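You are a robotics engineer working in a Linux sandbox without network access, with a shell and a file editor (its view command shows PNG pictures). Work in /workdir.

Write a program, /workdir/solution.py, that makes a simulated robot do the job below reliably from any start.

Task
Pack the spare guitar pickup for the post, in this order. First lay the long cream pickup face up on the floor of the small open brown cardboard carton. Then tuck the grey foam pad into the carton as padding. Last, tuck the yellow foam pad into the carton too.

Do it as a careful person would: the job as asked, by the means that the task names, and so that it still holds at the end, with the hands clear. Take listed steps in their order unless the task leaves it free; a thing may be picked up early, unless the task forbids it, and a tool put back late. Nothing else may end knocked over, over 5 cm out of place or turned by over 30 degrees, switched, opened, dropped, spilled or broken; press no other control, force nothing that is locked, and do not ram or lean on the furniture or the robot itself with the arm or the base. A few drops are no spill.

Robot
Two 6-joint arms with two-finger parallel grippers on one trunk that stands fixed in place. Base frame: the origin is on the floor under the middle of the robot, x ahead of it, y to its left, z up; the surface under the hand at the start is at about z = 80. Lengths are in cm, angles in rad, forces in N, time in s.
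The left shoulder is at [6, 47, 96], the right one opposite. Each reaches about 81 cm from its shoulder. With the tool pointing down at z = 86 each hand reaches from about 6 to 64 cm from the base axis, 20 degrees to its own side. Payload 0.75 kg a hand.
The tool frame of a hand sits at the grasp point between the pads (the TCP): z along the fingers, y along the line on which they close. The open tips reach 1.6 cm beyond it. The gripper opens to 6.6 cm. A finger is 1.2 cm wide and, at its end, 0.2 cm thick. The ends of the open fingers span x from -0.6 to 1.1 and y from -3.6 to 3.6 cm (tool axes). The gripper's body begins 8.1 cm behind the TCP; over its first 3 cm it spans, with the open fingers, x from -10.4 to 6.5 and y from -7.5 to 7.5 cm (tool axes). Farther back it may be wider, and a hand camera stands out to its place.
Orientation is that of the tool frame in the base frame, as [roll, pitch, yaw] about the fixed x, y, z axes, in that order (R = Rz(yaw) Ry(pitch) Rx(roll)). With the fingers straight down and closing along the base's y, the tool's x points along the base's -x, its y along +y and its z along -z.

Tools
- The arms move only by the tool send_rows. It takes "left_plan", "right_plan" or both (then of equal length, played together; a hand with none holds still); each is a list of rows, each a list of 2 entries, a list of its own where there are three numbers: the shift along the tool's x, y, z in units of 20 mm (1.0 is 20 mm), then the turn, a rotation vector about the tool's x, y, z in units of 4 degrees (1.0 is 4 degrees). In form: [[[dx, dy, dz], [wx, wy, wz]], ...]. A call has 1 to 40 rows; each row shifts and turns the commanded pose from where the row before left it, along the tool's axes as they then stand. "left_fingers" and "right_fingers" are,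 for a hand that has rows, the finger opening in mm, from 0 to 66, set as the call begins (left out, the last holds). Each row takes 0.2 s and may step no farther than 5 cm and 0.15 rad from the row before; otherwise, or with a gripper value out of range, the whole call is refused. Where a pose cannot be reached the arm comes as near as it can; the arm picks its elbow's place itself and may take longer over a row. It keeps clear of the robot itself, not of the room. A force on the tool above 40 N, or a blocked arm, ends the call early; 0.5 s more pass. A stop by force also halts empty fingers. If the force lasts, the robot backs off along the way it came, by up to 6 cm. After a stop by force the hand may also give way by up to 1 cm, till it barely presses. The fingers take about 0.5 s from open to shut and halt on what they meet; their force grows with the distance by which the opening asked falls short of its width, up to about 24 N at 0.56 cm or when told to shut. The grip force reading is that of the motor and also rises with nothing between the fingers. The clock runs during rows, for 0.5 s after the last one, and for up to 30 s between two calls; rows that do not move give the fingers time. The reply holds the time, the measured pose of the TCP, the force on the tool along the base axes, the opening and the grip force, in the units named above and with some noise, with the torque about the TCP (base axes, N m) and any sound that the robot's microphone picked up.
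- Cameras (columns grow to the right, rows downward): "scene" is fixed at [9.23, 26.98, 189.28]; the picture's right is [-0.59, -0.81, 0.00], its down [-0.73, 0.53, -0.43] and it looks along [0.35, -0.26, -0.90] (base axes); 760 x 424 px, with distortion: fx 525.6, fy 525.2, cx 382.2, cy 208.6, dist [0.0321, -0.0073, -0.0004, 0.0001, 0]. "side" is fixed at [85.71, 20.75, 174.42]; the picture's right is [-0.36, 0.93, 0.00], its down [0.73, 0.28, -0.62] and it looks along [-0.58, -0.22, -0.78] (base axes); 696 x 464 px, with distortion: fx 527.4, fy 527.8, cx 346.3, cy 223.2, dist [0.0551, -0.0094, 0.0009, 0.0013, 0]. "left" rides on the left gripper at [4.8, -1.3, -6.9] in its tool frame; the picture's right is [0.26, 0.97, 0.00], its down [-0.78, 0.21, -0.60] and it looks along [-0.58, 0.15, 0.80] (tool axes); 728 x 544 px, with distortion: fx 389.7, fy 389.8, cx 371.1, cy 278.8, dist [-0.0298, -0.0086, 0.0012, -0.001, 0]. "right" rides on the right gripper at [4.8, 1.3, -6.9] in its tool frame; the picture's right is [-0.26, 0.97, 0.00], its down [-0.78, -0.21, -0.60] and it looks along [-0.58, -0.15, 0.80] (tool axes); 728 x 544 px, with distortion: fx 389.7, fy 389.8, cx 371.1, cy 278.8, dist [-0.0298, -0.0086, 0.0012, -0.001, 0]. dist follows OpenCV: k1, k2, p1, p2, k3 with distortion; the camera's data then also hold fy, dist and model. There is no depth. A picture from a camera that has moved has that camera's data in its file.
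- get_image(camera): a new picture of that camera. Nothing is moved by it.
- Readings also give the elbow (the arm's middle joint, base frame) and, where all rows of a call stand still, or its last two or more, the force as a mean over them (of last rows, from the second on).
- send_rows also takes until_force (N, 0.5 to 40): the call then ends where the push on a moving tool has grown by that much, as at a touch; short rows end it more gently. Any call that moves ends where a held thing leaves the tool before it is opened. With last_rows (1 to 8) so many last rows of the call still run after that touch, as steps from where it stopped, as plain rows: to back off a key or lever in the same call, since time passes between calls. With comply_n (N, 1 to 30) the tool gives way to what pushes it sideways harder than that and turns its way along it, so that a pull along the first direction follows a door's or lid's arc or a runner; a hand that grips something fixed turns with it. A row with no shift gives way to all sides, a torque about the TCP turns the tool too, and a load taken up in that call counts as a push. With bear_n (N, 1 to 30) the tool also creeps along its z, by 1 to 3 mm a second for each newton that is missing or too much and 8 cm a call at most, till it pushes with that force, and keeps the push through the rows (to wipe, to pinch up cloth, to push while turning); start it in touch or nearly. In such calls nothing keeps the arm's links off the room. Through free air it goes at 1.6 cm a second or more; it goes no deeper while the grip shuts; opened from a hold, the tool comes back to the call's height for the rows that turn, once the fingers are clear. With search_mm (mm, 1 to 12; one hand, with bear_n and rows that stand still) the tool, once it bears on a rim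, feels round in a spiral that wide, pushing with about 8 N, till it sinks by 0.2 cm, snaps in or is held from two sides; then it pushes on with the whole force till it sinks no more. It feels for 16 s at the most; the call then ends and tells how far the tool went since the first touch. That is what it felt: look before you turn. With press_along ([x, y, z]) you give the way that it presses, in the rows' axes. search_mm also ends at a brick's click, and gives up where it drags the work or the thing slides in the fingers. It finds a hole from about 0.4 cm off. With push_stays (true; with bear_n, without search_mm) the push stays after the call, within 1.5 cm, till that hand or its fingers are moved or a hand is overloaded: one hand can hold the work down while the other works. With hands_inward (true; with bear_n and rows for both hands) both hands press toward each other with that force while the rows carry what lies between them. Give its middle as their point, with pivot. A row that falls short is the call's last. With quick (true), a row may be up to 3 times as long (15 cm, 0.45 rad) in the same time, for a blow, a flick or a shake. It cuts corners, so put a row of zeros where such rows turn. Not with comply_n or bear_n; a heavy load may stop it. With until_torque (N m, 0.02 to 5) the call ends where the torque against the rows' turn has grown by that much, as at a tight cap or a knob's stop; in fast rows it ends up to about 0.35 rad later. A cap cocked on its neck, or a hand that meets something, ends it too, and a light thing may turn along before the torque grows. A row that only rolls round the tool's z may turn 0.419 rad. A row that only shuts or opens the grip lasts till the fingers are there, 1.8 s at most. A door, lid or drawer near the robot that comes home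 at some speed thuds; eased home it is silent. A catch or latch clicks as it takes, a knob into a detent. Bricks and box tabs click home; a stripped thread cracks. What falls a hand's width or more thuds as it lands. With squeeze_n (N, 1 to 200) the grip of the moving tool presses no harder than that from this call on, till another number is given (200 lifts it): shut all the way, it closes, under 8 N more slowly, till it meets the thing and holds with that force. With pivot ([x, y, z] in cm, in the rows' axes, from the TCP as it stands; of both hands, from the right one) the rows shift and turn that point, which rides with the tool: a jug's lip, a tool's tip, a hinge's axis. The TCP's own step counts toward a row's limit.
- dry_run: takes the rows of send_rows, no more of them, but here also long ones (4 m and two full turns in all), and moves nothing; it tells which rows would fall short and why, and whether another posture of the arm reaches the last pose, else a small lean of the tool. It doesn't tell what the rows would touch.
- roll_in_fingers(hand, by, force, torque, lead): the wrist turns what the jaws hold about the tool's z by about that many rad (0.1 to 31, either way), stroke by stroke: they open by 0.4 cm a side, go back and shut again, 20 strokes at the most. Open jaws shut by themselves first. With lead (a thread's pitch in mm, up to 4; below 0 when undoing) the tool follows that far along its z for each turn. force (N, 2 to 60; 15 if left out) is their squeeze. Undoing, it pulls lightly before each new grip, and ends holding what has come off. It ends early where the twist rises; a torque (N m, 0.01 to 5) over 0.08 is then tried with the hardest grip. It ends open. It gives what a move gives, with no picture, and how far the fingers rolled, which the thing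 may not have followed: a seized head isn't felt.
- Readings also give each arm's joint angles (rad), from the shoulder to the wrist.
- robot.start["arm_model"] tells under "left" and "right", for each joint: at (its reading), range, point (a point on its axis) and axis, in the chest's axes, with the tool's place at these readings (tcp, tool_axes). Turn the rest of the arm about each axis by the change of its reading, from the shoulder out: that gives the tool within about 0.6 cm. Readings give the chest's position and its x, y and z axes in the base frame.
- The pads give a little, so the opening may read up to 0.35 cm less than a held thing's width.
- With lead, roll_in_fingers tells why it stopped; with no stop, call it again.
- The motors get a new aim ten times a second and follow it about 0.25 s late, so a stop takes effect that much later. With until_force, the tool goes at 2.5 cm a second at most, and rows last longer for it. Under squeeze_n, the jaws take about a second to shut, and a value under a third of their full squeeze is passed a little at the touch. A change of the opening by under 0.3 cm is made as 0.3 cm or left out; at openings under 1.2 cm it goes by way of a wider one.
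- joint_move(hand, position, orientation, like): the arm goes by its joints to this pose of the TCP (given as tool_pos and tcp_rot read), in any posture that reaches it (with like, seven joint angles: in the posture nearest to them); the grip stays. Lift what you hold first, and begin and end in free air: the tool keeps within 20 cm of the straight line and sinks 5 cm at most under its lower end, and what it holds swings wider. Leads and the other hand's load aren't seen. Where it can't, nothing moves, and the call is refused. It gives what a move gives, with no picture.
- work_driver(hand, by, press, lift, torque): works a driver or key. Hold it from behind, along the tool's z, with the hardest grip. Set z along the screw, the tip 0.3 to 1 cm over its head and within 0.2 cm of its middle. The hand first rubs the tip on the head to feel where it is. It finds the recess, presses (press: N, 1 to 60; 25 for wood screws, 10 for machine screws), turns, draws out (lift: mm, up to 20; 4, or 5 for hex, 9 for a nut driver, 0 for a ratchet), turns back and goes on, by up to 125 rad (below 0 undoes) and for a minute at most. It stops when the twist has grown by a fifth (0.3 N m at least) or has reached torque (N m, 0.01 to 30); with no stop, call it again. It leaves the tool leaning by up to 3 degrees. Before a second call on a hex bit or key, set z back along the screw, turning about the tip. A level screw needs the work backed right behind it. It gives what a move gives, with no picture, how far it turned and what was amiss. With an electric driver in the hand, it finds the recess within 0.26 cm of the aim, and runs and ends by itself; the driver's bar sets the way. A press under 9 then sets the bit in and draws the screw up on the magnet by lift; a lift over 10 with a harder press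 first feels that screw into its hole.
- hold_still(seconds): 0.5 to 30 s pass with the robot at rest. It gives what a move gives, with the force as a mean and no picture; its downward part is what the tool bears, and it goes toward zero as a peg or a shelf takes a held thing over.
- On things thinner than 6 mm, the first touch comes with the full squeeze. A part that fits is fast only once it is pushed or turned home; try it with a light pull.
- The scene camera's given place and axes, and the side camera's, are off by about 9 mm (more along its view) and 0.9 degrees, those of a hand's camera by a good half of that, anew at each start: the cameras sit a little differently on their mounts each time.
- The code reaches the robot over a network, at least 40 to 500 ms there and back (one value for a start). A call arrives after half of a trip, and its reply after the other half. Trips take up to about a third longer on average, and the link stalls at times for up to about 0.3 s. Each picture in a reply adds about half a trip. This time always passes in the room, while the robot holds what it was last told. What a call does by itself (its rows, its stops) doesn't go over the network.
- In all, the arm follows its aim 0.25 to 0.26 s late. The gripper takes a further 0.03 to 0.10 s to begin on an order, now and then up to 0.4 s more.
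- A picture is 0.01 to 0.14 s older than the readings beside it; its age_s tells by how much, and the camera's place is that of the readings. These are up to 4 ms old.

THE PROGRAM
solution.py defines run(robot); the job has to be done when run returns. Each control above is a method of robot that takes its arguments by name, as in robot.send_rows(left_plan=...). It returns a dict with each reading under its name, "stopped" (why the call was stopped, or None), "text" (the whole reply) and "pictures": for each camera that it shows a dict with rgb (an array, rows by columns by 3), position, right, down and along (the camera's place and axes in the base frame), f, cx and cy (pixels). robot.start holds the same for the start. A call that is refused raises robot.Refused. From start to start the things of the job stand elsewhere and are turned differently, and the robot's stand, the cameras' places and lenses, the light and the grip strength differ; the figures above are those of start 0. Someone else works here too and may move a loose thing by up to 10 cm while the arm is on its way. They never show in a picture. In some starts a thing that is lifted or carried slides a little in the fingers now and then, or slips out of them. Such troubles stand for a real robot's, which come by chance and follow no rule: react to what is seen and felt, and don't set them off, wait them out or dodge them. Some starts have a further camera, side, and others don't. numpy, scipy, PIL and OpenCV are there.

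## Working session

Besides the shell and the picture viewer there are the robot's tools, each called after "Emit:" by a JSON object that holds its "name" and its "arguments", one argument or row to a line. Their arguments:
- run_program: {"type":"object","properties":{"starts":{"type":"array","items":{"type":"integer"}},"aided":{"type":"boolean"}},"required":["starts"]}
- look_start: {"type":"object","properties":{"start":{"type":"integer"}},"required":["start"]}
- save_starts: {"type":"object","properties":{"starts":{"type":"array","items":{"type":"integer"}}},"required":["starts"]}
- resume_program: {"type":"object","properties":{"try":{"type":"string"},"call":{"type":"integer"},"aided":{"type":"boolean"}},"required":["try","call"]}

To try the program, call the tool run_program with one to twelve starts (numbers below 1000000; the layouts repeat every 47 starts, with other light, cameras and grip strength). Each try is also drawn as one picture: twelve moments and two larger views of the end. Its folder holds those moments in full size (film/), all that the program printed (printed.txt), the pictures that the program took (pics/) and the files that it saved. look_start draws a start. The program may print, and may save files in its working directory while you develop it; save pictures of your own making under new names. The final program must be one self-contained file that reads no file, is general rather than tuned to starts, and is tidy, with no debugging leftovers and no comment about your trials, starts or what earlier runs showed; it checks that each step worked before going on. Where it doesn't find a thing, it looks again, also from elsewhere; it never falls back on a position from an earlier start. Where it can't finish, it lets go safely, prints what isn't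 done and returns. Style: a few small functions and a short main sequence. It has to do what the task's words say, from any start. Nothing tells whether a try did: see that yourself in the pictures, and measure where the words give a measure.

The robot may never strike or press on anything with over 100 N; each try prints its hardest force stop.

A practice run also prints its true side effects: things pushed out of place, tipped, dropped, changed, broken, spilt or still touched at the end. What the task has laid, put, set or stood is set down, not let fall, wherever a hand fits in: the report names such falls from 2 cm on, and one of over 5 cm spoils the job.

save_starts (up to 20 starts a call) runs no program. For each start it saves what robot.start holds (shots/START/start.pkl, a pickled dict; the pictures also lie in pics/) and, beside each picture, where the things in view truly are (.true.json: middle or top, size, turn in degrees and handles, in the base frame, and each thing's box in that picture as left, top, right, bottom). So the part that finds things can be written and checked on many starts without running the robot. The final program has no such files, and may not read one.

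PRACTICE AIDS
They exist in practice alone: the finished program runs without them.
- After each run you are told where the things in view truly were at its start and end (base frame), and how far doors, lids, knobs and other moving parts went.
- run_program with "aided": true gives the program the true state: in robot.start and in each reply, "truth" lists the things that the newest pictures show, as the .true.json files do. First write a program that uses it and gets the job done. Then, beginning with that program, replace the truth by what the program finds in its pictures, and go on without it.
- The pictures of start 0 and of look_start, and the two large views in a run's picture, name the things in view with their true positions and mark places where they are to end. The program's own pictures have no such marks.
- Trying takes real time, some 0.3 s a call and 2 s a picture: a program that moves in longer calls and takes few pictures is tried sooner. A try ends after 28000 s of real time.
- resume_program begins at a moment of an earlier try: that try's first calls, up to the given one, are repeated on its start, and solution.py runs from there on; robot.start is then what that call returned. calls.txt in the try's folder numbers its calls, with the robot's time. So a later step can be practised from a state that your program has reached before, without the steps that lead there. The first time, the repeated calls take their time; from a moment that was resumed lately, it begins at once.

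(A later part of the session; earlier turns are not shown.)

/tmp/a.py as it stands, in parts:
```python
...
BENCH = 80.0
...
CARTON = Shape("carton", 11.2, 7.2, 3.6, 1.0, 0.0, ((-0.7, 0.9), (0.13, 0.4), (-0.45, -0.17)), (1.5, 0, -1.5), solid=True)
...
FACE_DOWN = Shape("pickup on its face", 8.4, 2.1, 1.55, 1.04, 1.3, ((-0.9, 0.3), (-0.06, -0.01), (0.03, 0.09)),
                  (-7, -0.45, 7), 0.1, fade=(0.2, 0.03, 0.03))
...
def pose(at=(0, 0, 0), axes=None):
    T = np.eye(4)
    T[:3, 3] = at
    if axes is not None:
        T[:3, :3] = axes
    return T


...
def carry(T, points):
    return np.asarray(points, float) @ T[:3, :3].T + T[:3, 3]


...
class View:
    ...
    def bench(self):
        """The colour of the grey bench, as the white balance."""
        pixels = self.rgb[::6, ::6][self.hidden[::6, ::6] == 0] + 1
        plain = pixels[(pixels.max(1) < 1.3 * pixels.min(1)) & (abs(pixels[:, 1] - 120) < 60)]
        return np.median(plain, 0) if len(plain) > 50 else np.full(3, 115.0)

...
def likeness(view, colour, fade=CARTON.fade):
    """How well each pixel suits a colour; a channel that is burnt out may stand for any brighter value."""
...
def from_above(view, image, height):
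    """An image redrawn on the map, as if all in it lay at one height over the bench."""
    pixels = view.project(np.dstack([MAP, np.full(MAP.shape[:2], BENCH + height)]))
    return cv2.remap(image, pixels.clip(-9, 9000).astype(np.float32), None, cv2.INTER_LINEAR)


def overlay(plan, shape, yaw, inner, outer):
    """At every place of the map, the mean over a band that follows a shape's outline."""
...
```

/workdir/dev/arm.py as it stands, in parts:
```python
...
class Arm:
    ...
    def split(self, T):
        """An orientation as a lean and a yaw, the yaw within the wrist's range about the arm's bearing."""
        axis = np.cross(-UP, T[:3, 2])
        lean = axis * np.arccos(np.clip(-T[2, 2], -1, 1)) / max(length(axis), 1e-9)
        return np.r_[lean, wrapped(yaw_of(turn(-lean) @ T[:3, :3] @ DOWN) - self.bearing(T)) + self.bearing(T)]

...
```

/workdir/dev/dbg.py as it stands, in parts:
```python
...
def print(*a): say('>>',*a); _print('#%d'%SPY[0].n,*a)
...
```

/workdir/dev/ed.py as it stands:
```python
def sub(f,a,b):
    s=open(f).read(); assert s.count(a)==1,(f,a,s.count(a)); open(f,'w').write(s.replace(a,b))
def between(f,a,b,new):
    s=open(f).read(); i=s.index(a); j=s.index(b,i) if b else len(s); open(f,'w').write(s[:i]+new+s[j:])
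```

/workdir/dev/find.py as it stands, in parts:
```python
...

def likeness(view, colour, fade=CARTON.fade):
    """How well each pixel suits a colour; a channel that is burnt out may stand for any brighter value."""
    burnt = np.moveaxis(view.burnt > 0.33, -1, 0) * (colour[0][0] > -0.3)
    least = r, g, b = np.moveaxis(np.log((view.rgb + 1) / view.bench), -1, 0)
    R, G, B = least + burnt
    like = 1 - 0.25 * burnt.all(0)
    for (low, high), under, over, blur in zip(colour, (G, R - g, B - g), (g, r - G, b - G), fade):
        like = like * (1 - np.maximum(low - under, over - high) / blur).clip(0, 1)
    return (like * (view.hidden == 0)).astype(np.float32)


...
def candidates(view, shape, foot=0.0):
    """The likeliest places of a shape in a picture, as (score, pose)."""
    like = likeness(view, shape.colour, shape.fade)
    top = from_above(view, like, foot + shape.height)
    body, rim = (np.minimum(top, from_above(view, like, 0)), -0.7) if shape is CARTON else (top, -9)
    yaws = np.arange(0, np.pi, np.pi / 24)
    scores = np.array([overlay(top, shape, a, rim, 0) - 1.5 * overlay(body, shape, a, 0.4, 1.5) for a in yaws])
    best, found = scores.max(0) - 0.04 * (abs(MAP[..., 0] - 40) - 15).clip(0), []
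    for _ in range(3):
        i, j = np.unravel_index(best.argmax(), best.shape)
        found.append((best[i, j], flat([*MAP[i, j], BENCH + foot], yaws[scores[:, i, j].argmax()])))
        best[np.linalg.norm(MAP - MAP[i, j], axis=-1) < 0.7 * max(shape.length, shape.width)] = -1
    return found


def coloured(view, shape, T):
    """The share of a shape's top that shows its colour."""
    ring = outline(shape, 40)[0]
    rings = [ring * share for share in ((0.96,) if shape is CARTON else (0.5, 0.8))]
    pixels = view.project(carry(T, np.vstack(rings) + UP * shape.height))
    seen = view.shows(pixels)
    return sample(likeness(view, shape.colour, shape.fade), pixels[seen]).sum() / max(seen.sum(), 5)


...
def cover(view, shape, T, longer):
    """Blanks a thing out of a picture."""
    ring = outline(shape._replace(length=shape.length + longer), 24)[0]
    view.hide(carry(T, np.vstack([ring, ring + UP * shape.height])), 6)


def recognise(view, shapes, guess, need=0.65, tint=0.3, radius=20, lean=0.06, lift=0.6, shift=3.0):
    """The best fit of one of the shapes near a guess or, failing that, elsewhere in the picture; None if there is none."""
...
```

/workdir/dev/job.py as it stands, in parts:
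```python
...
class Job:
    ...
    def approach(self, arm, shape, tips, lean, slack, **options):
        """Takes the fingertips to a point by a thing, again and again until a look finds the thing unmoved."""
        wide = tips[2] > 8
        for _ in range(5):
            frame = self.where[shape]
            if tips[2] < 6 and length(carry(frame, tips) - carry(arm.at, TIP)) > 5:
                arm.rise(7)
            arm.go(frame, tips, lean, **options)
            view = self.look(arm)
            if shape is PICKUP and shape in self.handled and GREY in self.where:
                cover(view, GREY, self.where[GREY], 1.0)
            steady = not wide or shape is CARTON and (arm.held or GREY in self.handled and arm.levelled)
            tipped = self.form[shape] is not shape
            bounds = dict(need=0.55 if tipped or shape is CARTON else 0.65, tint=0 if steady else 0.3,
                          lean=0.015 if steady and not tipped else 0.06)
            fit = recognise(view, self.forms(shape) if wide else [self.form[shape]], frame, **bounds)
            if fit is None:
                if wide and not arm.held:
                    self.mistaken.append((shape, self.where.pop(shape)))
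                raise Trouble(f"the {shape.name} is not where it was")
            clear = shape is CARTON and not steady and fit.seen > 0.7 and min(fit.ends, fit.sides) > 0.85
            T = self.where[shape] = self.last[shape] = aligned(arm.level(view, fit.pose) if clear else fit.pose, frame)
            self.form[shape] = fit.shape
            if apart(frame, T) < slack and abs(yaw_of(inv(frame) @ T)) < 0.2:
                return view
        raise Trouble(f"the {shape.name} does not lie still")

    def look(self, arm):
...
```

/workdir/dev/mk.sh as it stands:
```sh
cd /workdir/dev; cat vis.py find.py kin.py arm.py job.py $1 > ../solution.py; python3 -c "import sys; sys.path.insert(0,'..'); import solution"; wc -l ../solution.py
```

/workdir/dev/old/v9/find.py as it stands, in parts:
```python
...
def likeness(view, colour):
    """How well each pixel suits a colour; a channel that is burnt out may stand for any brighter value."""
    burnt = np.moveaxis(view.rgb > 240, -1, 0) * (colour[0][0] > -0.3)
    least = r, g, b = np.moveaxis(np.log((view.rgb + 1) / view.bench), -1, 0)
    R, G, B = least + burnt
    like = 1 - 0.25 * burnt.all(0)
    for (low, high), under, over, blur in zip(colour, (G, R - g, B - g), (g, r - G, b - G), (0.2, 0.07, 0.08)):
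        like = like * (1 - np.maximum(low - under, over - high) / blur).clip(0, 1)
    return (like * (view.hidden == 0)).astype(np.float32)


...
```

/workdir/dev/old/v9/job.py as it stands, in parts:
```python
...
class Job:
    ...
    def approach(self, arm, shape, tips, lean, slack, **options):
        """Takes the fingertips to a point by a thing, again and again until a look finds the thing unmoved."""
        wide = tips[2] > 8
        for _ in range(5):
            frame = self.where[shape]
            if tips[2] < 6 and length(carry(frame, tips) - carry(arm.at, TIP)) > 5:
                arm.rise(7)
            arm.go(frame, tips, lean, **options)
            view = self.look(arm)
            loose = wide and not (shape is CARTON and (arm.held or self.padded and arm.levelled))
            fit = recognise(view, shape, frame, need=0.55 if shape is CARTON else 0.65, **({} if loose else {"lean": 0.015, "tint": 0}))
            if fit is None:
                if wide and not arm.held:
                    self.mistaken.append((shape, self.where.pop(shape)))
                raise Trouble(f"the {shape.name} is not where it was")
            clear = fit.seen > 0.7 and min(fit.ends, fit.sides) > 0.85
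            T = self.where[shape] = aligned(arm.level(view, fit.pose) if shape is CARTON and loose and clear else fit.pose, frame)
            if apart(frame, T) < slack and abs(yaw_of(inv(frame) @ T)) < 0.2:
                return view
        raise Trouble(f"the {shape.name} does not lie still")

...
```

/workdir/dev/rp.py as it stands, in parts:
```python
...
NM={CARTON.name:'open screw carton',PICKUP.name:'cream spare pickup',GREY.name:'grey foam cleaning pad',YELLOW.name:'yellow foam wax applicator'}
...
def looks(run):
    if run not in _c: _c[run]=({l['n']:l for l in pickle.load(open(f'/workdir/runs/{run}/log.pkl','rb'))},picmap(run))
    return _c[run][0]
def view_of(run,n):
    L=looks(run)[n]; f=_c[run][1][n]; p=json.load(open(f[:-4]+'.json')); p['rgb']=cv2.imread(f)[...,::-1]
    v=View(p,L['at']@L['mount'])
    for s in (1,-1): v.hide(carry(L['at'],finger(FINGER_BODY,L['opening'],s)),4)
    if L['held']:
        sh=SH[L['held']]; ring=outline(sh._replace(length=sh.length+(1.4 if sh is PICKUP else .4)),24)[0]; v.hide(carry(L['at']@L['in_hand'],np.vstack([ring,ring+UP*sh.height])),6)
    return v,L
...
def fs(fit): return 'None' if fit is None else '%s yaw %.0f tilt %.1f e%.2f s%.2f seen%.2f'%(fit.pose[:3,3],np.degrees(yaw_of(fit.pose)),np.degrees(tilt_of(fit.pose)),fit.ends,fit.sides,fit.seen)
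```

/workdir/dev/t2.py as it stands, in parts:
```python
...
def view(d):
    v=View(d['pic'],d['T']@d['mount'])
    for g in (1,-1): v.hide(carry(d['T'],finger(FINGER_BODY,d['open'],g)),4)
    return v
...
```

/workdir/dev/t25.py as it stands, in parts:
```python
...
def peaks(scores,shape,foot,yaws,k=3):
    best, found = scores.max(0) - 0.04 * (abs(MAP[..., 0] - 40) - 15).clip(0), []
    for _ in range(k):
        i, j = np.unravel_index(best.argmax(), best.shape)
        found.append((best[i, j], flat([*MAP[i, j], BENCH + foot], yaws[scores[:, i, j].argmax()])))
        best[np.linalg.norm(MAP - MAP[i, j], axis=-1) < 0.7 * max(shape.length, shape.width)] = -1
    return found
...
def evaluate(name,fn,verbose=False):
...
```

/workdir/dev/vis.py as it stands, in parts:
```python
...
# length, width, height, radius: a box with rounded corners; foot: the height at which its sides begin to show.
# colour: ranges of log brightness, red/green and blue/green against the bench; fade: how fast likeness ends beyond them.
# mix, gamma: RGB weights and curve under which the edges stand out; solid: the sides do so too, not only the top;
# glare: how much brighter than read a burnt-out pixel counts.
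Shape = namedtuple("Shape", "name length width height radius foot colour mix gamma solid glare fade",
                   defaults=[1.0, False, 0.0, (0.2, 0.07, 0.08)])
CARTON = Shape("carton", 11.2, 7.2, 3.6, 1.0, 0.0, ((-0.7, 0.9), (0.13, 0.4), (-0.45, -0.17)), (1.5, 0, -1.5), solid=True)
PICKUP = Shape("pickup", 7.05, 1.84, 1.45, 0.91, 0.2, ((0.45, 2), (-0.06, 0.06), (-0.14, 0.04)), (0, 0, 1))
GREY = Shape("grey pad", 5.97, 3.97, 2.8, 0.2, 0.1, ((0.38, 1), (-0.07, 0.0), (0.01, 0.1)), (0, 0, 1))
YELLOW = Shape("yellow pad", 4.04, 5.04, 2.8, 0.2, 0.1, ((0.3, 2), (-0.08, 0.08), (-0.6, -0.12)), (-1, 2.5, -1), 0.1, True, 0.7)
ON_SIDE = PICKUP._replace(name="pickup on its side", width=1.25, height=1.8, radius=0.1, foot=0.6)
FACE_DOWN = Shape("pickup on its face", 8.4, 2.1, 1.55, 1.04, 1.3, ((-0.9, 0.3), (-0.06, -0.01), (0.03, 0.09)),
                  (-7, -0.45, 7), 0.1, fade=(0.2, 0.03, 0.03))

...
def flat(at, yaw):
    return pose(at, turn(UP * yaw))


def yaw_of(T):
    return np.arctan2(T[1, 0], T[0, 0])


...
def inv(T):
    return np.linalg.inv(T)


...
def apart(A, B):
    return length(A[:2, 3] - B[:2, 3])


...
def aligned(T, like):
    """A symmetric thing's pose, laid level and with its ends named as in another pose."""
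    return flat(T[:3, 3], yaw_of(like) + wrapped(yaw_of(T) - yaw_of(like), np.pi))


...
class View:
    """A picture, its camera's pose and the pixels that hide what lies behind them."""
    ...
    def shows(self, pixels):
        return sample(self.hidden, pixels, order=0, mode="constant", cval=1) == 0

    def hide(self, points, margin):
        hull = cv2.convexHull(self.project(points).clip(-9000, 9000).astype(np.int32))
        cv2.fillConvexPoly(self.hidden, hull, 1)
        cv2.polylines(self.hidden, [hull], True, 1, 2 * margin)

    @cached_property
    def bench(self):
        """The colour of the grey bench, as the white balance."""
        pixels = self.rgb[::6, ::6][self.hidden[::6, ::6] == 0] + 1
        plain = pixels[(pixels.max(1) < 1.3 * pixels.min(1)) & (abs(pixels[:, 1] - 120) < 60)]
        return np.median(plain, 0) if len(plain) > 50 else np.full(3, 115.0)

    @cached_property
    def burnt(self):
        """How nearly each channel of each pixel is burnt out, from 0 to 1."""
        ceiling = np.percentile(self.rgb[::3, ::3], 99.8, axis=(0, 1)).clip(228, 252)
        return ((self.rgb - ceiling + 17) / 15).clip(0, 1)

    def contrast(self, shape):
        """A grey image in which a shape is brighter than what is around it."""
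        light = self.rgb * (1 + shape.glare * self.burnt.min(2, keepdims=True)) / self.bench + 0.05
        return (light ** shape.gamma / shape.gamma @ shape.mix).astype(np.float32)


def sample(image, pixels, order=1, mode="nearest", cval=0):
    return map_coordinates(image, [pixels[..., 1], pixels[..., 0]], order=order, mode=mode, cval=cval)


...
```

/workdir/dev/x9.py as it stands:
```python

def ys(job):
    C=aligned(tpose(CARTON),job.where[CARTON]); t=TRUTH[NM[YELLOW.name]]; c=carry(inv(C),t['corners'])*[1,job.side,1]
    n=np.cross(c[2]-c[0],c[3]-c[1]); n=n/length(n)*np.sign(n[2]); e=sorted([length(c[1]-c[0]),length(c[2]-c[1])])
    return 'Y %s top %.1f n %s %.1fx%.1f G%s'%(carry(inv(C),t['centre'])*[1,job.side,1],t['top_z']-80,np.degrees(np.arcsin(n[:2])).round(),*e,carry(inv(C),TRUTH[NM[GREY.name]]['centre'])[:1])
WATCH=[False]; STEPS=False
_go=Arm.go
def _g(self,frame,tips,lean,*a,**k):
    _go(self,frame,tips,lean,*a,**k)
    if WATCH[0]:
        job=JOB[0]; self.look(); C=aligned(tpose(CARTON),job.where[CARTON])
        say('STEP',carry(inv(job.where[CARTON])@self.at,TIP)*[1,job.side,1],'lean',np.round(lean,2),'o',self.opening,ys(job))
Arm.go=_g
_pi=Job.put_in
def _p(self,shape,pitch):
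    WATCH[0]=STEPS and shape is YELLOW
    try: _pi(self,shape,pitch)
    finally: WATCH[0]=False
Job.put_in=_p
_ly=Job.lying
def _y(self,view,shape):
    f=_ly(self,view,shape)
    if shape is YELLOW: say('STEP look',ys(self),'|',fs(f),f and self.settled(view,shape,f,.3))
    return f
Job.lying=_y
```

```bash
cd /workdir/dev; cat > t26.py <<'E'
from t25 import *
def rel2(colour,fade,step=0.04,ker=33,w=1.5,outer=(0.4,1.5),base=0.0):
    def f(v,foot):
        sh=FACE_DOWN; h=foot+sh.height
        like=from_above(v,likeness(v,colour,fade),h)
        blue=np.log((v.rgb[...,2]+5)/(v.rgb[...,0]+5))-np.log(v.bench[2]/v.bench[0])
        u=(from_above(v,(blue*(v.hidden==0)).astype(np.float32),h)*500+128).clip(0,255).astype(np.uint8)
        d=(u.astype(np.float32)-cv2.medianBlur(u,ker))/500
        top=((d-base)/step).clip(0,1)*like
        yaws=np.arange(0,np.pi,np.pi/24)
        return peaks(np.array([overlay(top,sh,a,-9,0)-w*overlay(top,sh,a,*outer) for a in yaws]),sh,foot,yaws)
    return f
if __name__=='__main__':
    C=((-0.9,0.3),(-0.06,0.01),(0.0,0.1))
    evaluate('a',rel2(C,(0.2,0.03,0.03)),True)
    evaluate('b',rel2(C,(0.2,0.03,0.03),step=.03))
    evaluate('c',rel2(C,(0.2,0.03,0.03),ker=49))
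    evaluate('d',rel2(C,(0.2,0.03,0.03),w=1.0))
    evaluate('e',rel2(((-0.9,0.3),(-0.07,0.02),(-0.02,0.1)),(0.2,0.03,0.03)))
E
time python3 t26.py
```

```text
a hand  70 first 70 found>.3 70 >.5 69 true med 0.80 false med 0.47 max 0.78
a fixed 18 first 15 found>.3 16 >.5 14 true med 0.75 false med 0.43 max 0.64
    023_start4 155_scene 1 0.31 0.31
    026_start11 080_side -1 0.00 0.64
    040_start105 038_side -1 0.00 0.41
b hand  70 first 69 found>.3 70 >.5 70 true med 0.82 false med 0.50 max 0.77
b fixed 18 first 15 found>.3 16 >.5 14 true med 0.79 false med 0.47 max 0.65
c hand  70 first 64 found>.3 70 >.5 69 true med 0.76 false med 0.49 max 0.74
c fixed 18 first 15 found>.3 16 >.5 14 true med 0.78 false med 0.47 max 0.52
d hand  70 first 68 found>.3 70 >.5 69 true med 0.84 false med 0.51 max 0.85
d fixed 18 first 15 found>.3 16 >.5 14 true med 0.76 false med 0.46 max 0.68
e hand  70 first 70 found>.3 70 >.5 70 true med 0.80 false med 0.47 max 0.78
e fixed 18 first 16 found>.3 17 >.5 16 true med 0.76 false med 0.43 max 0.64
real	1m35.316s
user	1m34.102s
sys	0m1.801s
```

```bash
cd /workdir/dev; cat > t27.py <<'E'
from t25 import *
def bluish(v,size=8,step=0.04):
    blue=np.log((v.rgb[...,2]+5)/(v.rgb[...,0]+5)*v.bench[0]/v.bench[2])*(v.hidden==0)
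    levels=(128+500*blue).clip(0,255).astype(np.uint8)
    span=int(size*v.lens['f']/(v.place[2,3]-BENCH)/8)*2+1
    around=cv2.resize(cv2.medianBlur(levels[::4,::4].copy(),span),levels.shape[::-1])
    return ((levels.astype(np.float32)-around)/(500*step)).clip(0,1)
def rel3(colour,fade=CARTON.fade,**kw):
    def f(v,foot):
        sh=FACE_DOWN; h=foot+sh.height
        top=from_above(v,likeness(v,colour,fade)*bluish(v,**kw),h)
        yaws=np.arange(0,np.pi,np.pi/24)
        return peaks(np.array([overlay(top,sh,a,-9,0)-1.5*overlay(top,sh,a,.4,1.5) for a in yaws]),sh,foot,yaws)
    return f
if __name__=='__main__':
    evaluate('a',rel3(((-0.9,0.3),(-0.06,0.01),(0.0,0.07))),True)
    evaluate('b',rel3(((-0.9,0.3),(-0.06,0.01),(0.0,0.07)),size=6))
    evaluate('c',rel3(((-0.9,0.3),(-0.06,0.01),(0.0,0.07)),size=10))
    evaluate('d',rel3(((-0.9,0.3),(-0.07,0.02),(-0.02,0.1)),(0.2,0.03,0.03)))
E
time python3 t27.py
```

```text
a hand  70 first 70 found>.3 70 >.5 69 true med 0.81 false med 0.39 max 0.72
a fixed 18 first 16 found>.3 17 >.5 15 true med 0.74 false med 0.44 max 0.52
    026_start11 080_side 1 0.46 0.50
    040_start105 038_side 2 0.27 0.45
b hand  70 first 69 found>.3 70 >.5 69 true med 0.78 false med 0.40 max 0.73
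b fixed 18 first 16 found>.3 18 >.5 15 true med 0.71 false med 0.33 max 0.55
c hand  70 first 70 found>.3 70 >.5 69 true med 0.82 false med 0.39 max 0.68
c fixed 18 first 16 found>.3 16 >.5 15 true med 0.74 false med 0.45 max 0.49
d hand  70 first 70 found>.3 70 >.5 69 true med 0.81 false med 0.39 max 0.72
d fixed 18 first 17 found>.3 17 >.5 16 true med 0.74 false med 0.44 max 0.56
real	1m16.147s
user	1m15.086s
sys	0m1.471s
```

```bash
cd /workdir/dev; python3 - <<'E'
from ed import *
sub('vis.py','''# colour: ranges of log brightness, red/green and blue/green against the bench; fade: how fast likeness ends beyond them.
''','''# colour: ranges of log brightness, red/green and blue/green against the bench; faint: it is only a little bluer than that.
''')
sub('vis.py','''solid glare fade",
                   defaults=[1.0, False, 0.0, (0.2, 0.07, 0.08)])''','''solid glare faint",
                   defaults=[1.0, False, 0.0, False])''')
sub('vis.py','''((-0.9, 0.3), (-0.06, -0.01), (0.03, 0.09)),
                  (-7, -0.45, 7), 0.1, fade=(0.2, 0.03, 0.03))''','''((-0.9, 0.3), (-0.06, 0.01), (0.0, 0.07)),
                  (-7, -0.45, 7), 0.1, faint=True)''')
sub('vis.py','''    def contrast(self, shape):
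''','''    @cached_property
    def bluish(self):
        """How much bluer each pixel is than the hand's breadth of bench around it, from 0 to 1."""
        light = (self.rgb + 5) / self.bench
        blue = (128 + 500 * np.log(light[..., 2] / light[..., 0]) * (self.hidden == 0)).clip(0, 255)
        span = 2 * int(1.1 * self.lens["f"] / max(self.place[2, 3] - BENCH, 5)) + 1
        around = cv2.resize(cv2.medianBlur(blue[::4, ::4].astype(np.uint8), span), blue.shape[::-1])
        return ((blue - around) / 20).clip(0, 1)

    def contrast(self, shape):
''')
sub('find.py','def likeness(view, colour, fade=CARTON.fade):','def likeness(view, colour, faint=False):')
sub('find.py','like = 1 - 0.25 * burnt.all(0)','like = view.bluish if faint else 1 - 0.25 * burnt.all(0)')
sub('find.py','(g, r - G, b - G), fade):','(g, r - G, b - G), (0.2, 0.07, 0.08)):')
sub('find.py','like = likeness(view, shape.colour, shape.fade)','like = likeness(view, shape.colour, shape.faint)')
sub('find.py','sample(likeness(view, shape.colour, shape.fade)','sample(likeness(view, shape.colour, shape.faint)')
sub('job.py','''            if shape is PICKUP and shape in self.handled and GREY in self.where:
                cover(view, GREY, self.where[GREY], 1.0)
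''','''            for pad in self.where.keys() & {GREY, YELLOW} if shape is PICKUP and shape in self.handled else ():
                cover(view, pad, self.where[pad], 1.0)
''')
sub('job.py','''            T = self.where[shape] = self.last[shape] = aligned(''','''            T = self.where[shape] = aligned(''')
sub('job.py','''            if apart(frame, T) < slack and abs(yaw_of(inv(frame) @ T)) < 0.2:
                return view
''','''            if apart(frame, T) < slack and abs(yaw_of(inv(frame) @ T)) < 0.2:
                self.last[shape] = T
                return view
''')
E
cat > t28.py <<'E'
from rp import *
import time
data=pickle.load(open('/tmp/fd3.pkl','rb')); rng=np.random.default_rng(0)
res=[]
for run,n,p,place,hid,T in data:
    if isinstance(n,str): continue
    v=View(p,place); v.hidden=hid
    a=rng.uniform(0,6.3); g=flat(T[:3,3]+5*np.array([np.cos(a),np.sin(a),0]),yaw_of(T)+rng.normal(0,.5))
    t=time.time(); f=recognise(v,(PICKUP,ON_SIDE,FACE_DOWN),g,need=.65)
    ok=f is not None and f.shape is FACE_DOWN and apart(f.pose,T)<1.5
    res.append(ok)
    if not ok: print(run,n,f and f.shape.name,fs(f),T[:3,3], 'height %.0f'%(place[2,3]-80))
    else:
        c=coloured(v,FACE_DOWN,f.pose)
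        if c<.6: print('low colour',run,n,c)
print(sum(res),len(res))
E
time python3 t28.py
```

```text
016_start4 55 None None [26.   5.1 80. ] height 20
016_start4 71 None None [26.   5.1 80. ] height 19
016_start4 79 None None [26.   5.1 80. ] height 29
016_start4 91 None None [26.   5.1 80. ] height 29
040_start105 57 pickup [ 46.45 -41.91  79.62] yaw -170 tilt 8.1 e1.00 s0.96 seen0.61 [ 29.6 -40.7  80. ] height 19
65 70
real	1m8.451s
user	1m7.508s
sys	0m1.232s
```

```bash
cd /workdir; grep -v '^left_\|^right_\|^clock' runs/040_start117/log.txt | sed -n 20,75p | cut -c1-170; cd dev;  python3 - <<'E'
from rp import *
for n in (24,):
    L=looks('040_start117')[n]; print(L['truth'][NM['pickup']])
E
```

```text
#18 t27    hold pickup [0.02 0.04 0.06] [ 1. -2. -0.] e1.00 s0.91 col0.63 in_hand [0.34 0.   2.14] true [0.05 0.04 1.73] 1
#18 t27 == put_in pickup 
#18 t27 == hover right  
#19 t29 TEXT clock: 29.0
#19 t29    r to [ 50.09 -10.55  86.47] err [-5.45  0.81  0.11] rot 3.2 tilt 4 F [9. 7. 2.] o 1.5 0.1
#19 t29 >> Trying again: the right arm stopped: stopped in row 3 (right hand): the held thing left the tool; the commanded pose is now the measured one
#19 t29 == recover
#20 t31    r to [44.64 -9.74 88.  ] err [-0.03  0.    0.61] rot 0.7 tilt 4 F [ 0. -0. -9.] o 1.5 0.0
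#20 t31 == survey pickup
#21 t32    r to [ 47.87 -11.85  90.99] err [-0.2   0.32  0.48] rot 1.0 tilt 4 F [-22. -17.  -6.] o 6.56 0.0
#22 t32    fit rec carton [50.45 -9.97 80.27] yaw 35 tilt 0.8 e1.00 s1.00 seen1.00 col0.95
#22 t32    fit rec pickup None
#22 t32    lying pickup None droop [-3.41 -1.69  0.  ] TRUTH carton [ 50.6 -10.1] 33 z81.8
#22 t32 == fetch pickup
#23 t36    r to [ 42.11 -11.71  90.69] err [-0.12 -0.05  0.1 ] rot 0.5 tilt 6 F [18. 17.  1.] o 6.56 0.1
#24 t36    fit rec pickup None
#24 t36 >> Trying again: the pickup is not where it was
#24 t36 == recover
#25 t38    r to [ 41.99 -11.76  90.79] err [-0.05  0.02  0.04] rot 0.1 tilt 6 F [11. 10. -2.] o 6.56 0.0
#25 t38 == survey pickup
#26 t41    r to [ 47.78 -12.    90.98] err [-0.15  0.05  0.01] rot 0.4 tilt 6 F [-22. -17.  -4.] o 6.56 0.1
#27 t41    fit rec carton [ 50.59 -10.05  80.31] yaw 35 tilt 0.3 e1.00 s1.00 seen1.00 col0.95
#27 t41    fit rec pickup None
#27 t41    lying pickup None droop [-3.62 -1.58  0.  ] TRUTH carton [ 50.6 -10.1] 33 z81.8
#27 t41 == fetch pickup
#27 t41 == search 
#28 t46    r to [ 23.99 -50.   100.  ] err [0.21 0.1  0.5 ] rot 1.9 tilt 0 F [12. -1.  5.] o 6.56 0.1
#31 t50    r to [ 39.77 -14.46 100.  ] err [-0.06 -0.01 -0.  ] rot 0.5 tilt 0 F [-16. -15.  -9.] o 6.56 0.1
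#33 t54    r to [ 23.99 -50.   100.  ] err [ 0.31 -0.22  0.35] rot 1.8 tilt 0 F [11. -2.  4.] o 6.56 0.0
#33 t54    where {'yellow pad': array([ 47. , -30.5]), 'grey pad': array([42.75, 12.75]), 'carton': array([ 50.6 , -10.09]), 'pickup': array([36.75, -6.5 ])}
#34 t60    r to [33.78 -8.21 90.69] err [0.01 0.05 0.01] rot 0.3 tilt 6 F [-11. -17.  -3.] o 6.56 0.1
#35 t60    fit rec pickup on its side [36.71 -7.12 80.41] yaw 27 tilt 1.8 e1.00 s1.00 seen1.00 col0.77
#36 t65    r to [ 23.99 -50.   100.  ] err [-0.07  0.    0.26] rot 1.7 tilt 0 F [ 1.  0. -9.] o 6.56 0.1
#39 t70    r to [34.49 -8.27 91.41] err [ 0.15 -0.17  0.03] rot 0.7 tilt 0 F [-14. -17.  -4.] o 6.56 0.0
#40 t70    fit rec pickup on its side [36.75 -6.9  80.33] yaw 28 tilt 3.2 e1.00 s1.00 seen1.00 col0.75
#40 t70 == roll_over right  
#41 t72    r to [36.75 -6.9  87.33] err [ 0.25 -0.23 -0.01] rot 0.7 tilt 0 F [-13. -15.   1.] o 6.56 0.0
#42 t72    fit rec pickup on its side [36.91 -6.98 79.91] yaw 27 tilt 3.4 e1.00 s1.00 seen1.00 col0.84
#43 t74    r to [36.91 -6.98 84.21] err [ 0.04 -0.05 -0.12] rot 0.4 tilt 0 F [3. 5. 7.] o 3.16 0.0
#44 t74    fit rec pickup on its side [36.94 -7.06 80.03] yaw 27 tilt 3.0 e1.00 s0.98 seen1.00 col0.74
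#44 t74 == pinch right 
#45 t76    r to [36.94 -7.06 83.9 ] err [ 0.01  0.01 -0.37] rot 0.1 tilt 26 F [-14. -25.  -0.] o 3.16 0.1
#46 t77    r to [36.94 -7.06 83.1 ] err [-0.    0.    0.07] rot 0.1 tilt 26 F [4. 7. 5.] o 3.16 0.1
#47 t78    r to [36.94 -7.06 82.1 ] err [0.02 0.04 0.09] rot 0.1 tilt 26 F [3. 5. 5.] o 3.16 0.1
#48 t80    r to [36.94 -7.06 80.7 ] err [-0.03  0.11  0.17] rot 0.2 tilt 26 F [3. 5. 9.] o 3.11 0.1
#50 t82    hold pickup [ 0.09  0.47 -0.52] [ 21. -15.   6.] e0.73 s0.83 col0.39 in_hand [0.34 0.   2.5 ] true [0.13 0.24 1.18] 116
#51 t84    r to [36.9  -6.95 86.  ] err [-0.08 -0.04 -0.62] rot 0.6 tilt 26 F [-1. -3. -9.] o 1.47 9.4
#52 t84    hold pickup [ 0.08  0.48 -0.51] [ 21. -16.   6.] e0.73 s0.83 col0.41 in_hand [0.34 0.   2.5 ] true [0.14 0.26 1.11] 116
#52 t84 == spot right   
#52 t84    spot [ 35.5 -17. ] 45.473485780986046
#52 t84 == set_down right  
#53 t88    r to [ 35.91 -17.41  86.19] err [ 0.04  0.14 -0.14] rot 0.6 tilt 40 F [4. 3. 2.] o 1.47 9.6
#54 t90    r to [ 35.91 -17.41  81.89] err [-0.06  0.18  0.32] rot 0.8 tilt 40 F [5. 1. 6.] o 1.47 9.3
#55 t92    r to [ 35.91 -17.41  80.59] err [-0.16  0.57  1.01] rot 1.8 tilt 40 F [-14.  -7.  19.] o 1.48 10.1
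#57 t98    pic o 2.96 TRUTH carton [ 50.6 -10.1] 33 z81.8 [[35.2, -17.6, 81.3], 44]
#58 t100    r to [ 37.07 -18.54  82.  ] err [-0.36  0.73  0.07] rot 1.3 tilt 40 F [-19.  -4.   7.] o 3.26 0.1
{'name': 'cream spare pickup', 'centre': [37.2, -7.1, 81.0], 'size': [8.4, 2.1, 1.5], 'yaw': -153.0, 'tilt': 97, 'foot_top_z': [79.8, 82.1]}
```

```bash
cd /workdir/dev; cat > t29.py <<'E'
from rp import *
from multiprocessing import Pool
items=[]
for d in sorted(glob.glob('/workdir/runs/027*/log.pkl')+glob.glob('/workdir/runs/040*/log.pkl')+glob.glob('/workdir/runs/035*/log.pkl')):
    run=d.split('/')[3]
    if '105' in run: continue
    k=0
    for n,L in looks(run).items():
        if not L['held'] and L['opening']>6 and L['at'][2,3]>90:
            k+=1
            if k%2: items.append((run,n))
def one(it):
    v,L=view_of(*it); g=flat([*carry(L['at'],[-2.5,0,0])[:2],80],yaw_of(L['at']))
    f=recognise(v,[FACE_DOWN],g,need=.4)
    return it,f and (f.pose[:3,3],round(f.ends,2),round(f.sides,2),round(f.seen,2),round(coloured(v,FACE_DOWN,f.pose),2))
with Pool(2) as p: R=p.map(one,items)
print(len(R))
for r in R:
    if r[1]: print(r)
E
time python3 t29.py
```

```text
153
(('027_start54', 103), (array([48.26, -1.08, 79.28]), np.float64(1.0), np.float64(0.48), np.float64(0.81), np.float64(0.45)))
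(('027_start55', 65), (array([51.24, 14.05, 80.61]), np.float64(0.86), np.float64(0.51), np.float64(1.0), np.float64(0.99)))
(('027_start56', 51), (array([46.39, 24.69, 79.3 ]), np.float64(0.64), np.float64(0.43), np.float64(1.0), np.float64(0.37)))
(('027_start61', 151), (array([44.94, 20.23, 80.07]), np.float64(0.41), np.float64(0.45), np.float64(1.0), np.float64(0.57)))
(('027_start62', 6), (array([49.86, -3.82, 80.26]), np.float64(0.55), np.float64(0.64), np.float64(1.0), np.float64(0.55)))
(('027_start62', 46), (array([41.08, 10.53, 79.93]), np.float64(0.86), np.float64(0.56), np.float64(1.0), np.float64(0.97)))
(('027_start62', 57), (array([41.06, 10.69, 79.85]), np.float64(0.95), np.float64(0.54), np.float64(1.0), np.float64(0.99)))
(('027_start63', 10), (array([41.16, -8.45, 80.62]), np.float64(0.41), np.float64(0.51), np.float64(1.0), np.float64(0.86)))
(('027_start63', 136), (array([54.26, -3.73, 80.  ]), np.float64(0.91), np.float64(0.49), np.float64(1.0), np.float64(0.57)))
(('027_start64', 33), (array([45.94,  9.28, 80.21]), np.float64(0.77), np.float64(0.64), np.float64(1.0), np.float64(1.0)))
(('027_start64', 44), (array([46.3 ,  8.52, 81.03]), np.float64(0.59), np.float64(0.85), np.float64(1.0), np.float64(0.93)))
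(('027_start64', 122), (array([49.38, -1.92, 79.06]), np.float64(0.86), np.float64(0.44), np.float64(1.0), np.float64(0.54)))
(('035_start38', 62), (array([38.85, 38.95, 79.3 ]), np.float64(0.55), np.float64(0.72), np.float64(1.0), np.float64(0.61)))
(('035_start38', 66), (array([39.05, 41.4 , 79.91]), np.float64(0.82), np.float64(0.46), np.float64(1.0), np.float64(0.71)))
(('035_start85', 7), (array([34.76, 35.48, 79.64]), np.float64(0.55), np.float64(0.42), np.float64(1.0), np.float64(0.46)))
(('035_start85', 34), (array([37.44, 37.96, 79.68]), np.float64(0.91), np.float64(0.78), np.float64(0.5), np.float64(0.69)))
(('035_start85', 40), (array([38.61, 38.58, 79.4 ]), np.float64(0.73), np.float64(0.71), np.float64(0.88), np.float64(0.43)))
(('035_start85', 59), (array([38.67, 38.97, 79.24]), np.float64(0.77), np.float64(0.8), np.float64(0.88), np.float64(0.53)))
(('035_start85', 79), (array([39.02, 38.69, 78.83]), np.float64(0.68), np.float64(0.7), np.float64(1.0), np.float64(0.72)))
(('035_start85', 102), (array([38.64, 39.3 , 78.98]), np.float64(0.73), np.float64(0.74), np.float64(1.0), np.float64(0.58)))
(('035_start85', 129), (array([38.79, 39.11, 79.39]), np.float64(0.73), np.float64(0.71), np.float64(1.0), np.float64(0.54)))
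(('035_start85', 140), (array([38.66, 39.04, 79.35]), np.float64(0.73), np.float64(0.71), np.float64(1.0), np.float64(0.54)))
(('040_start85', 7), (array([34.95, 36.12, 79.24]), np.float64(0.45), np.float64(0.41), np.float64(1.0), np.float64(0.5)))
(('040_start85', 38), (array([38.07, 37.98, 79.46]), np.float64(0.77), np.float64(0.59), np.float64(1.0), np.float64(0.55)))
(('040_start85', 49), (array([38.  , 38.74, 79.82]), np.float64(0.73), np.float64(0.6), np.float64(0.78), np.float64(0.52)))
real	0m28.679s
user	0m54.235s
sys	0m1.151s
```

```bash
cd /workdir/dev; sh mk.sh "dbg.py x9.py"
```

```text
1207 ../solution.py
```

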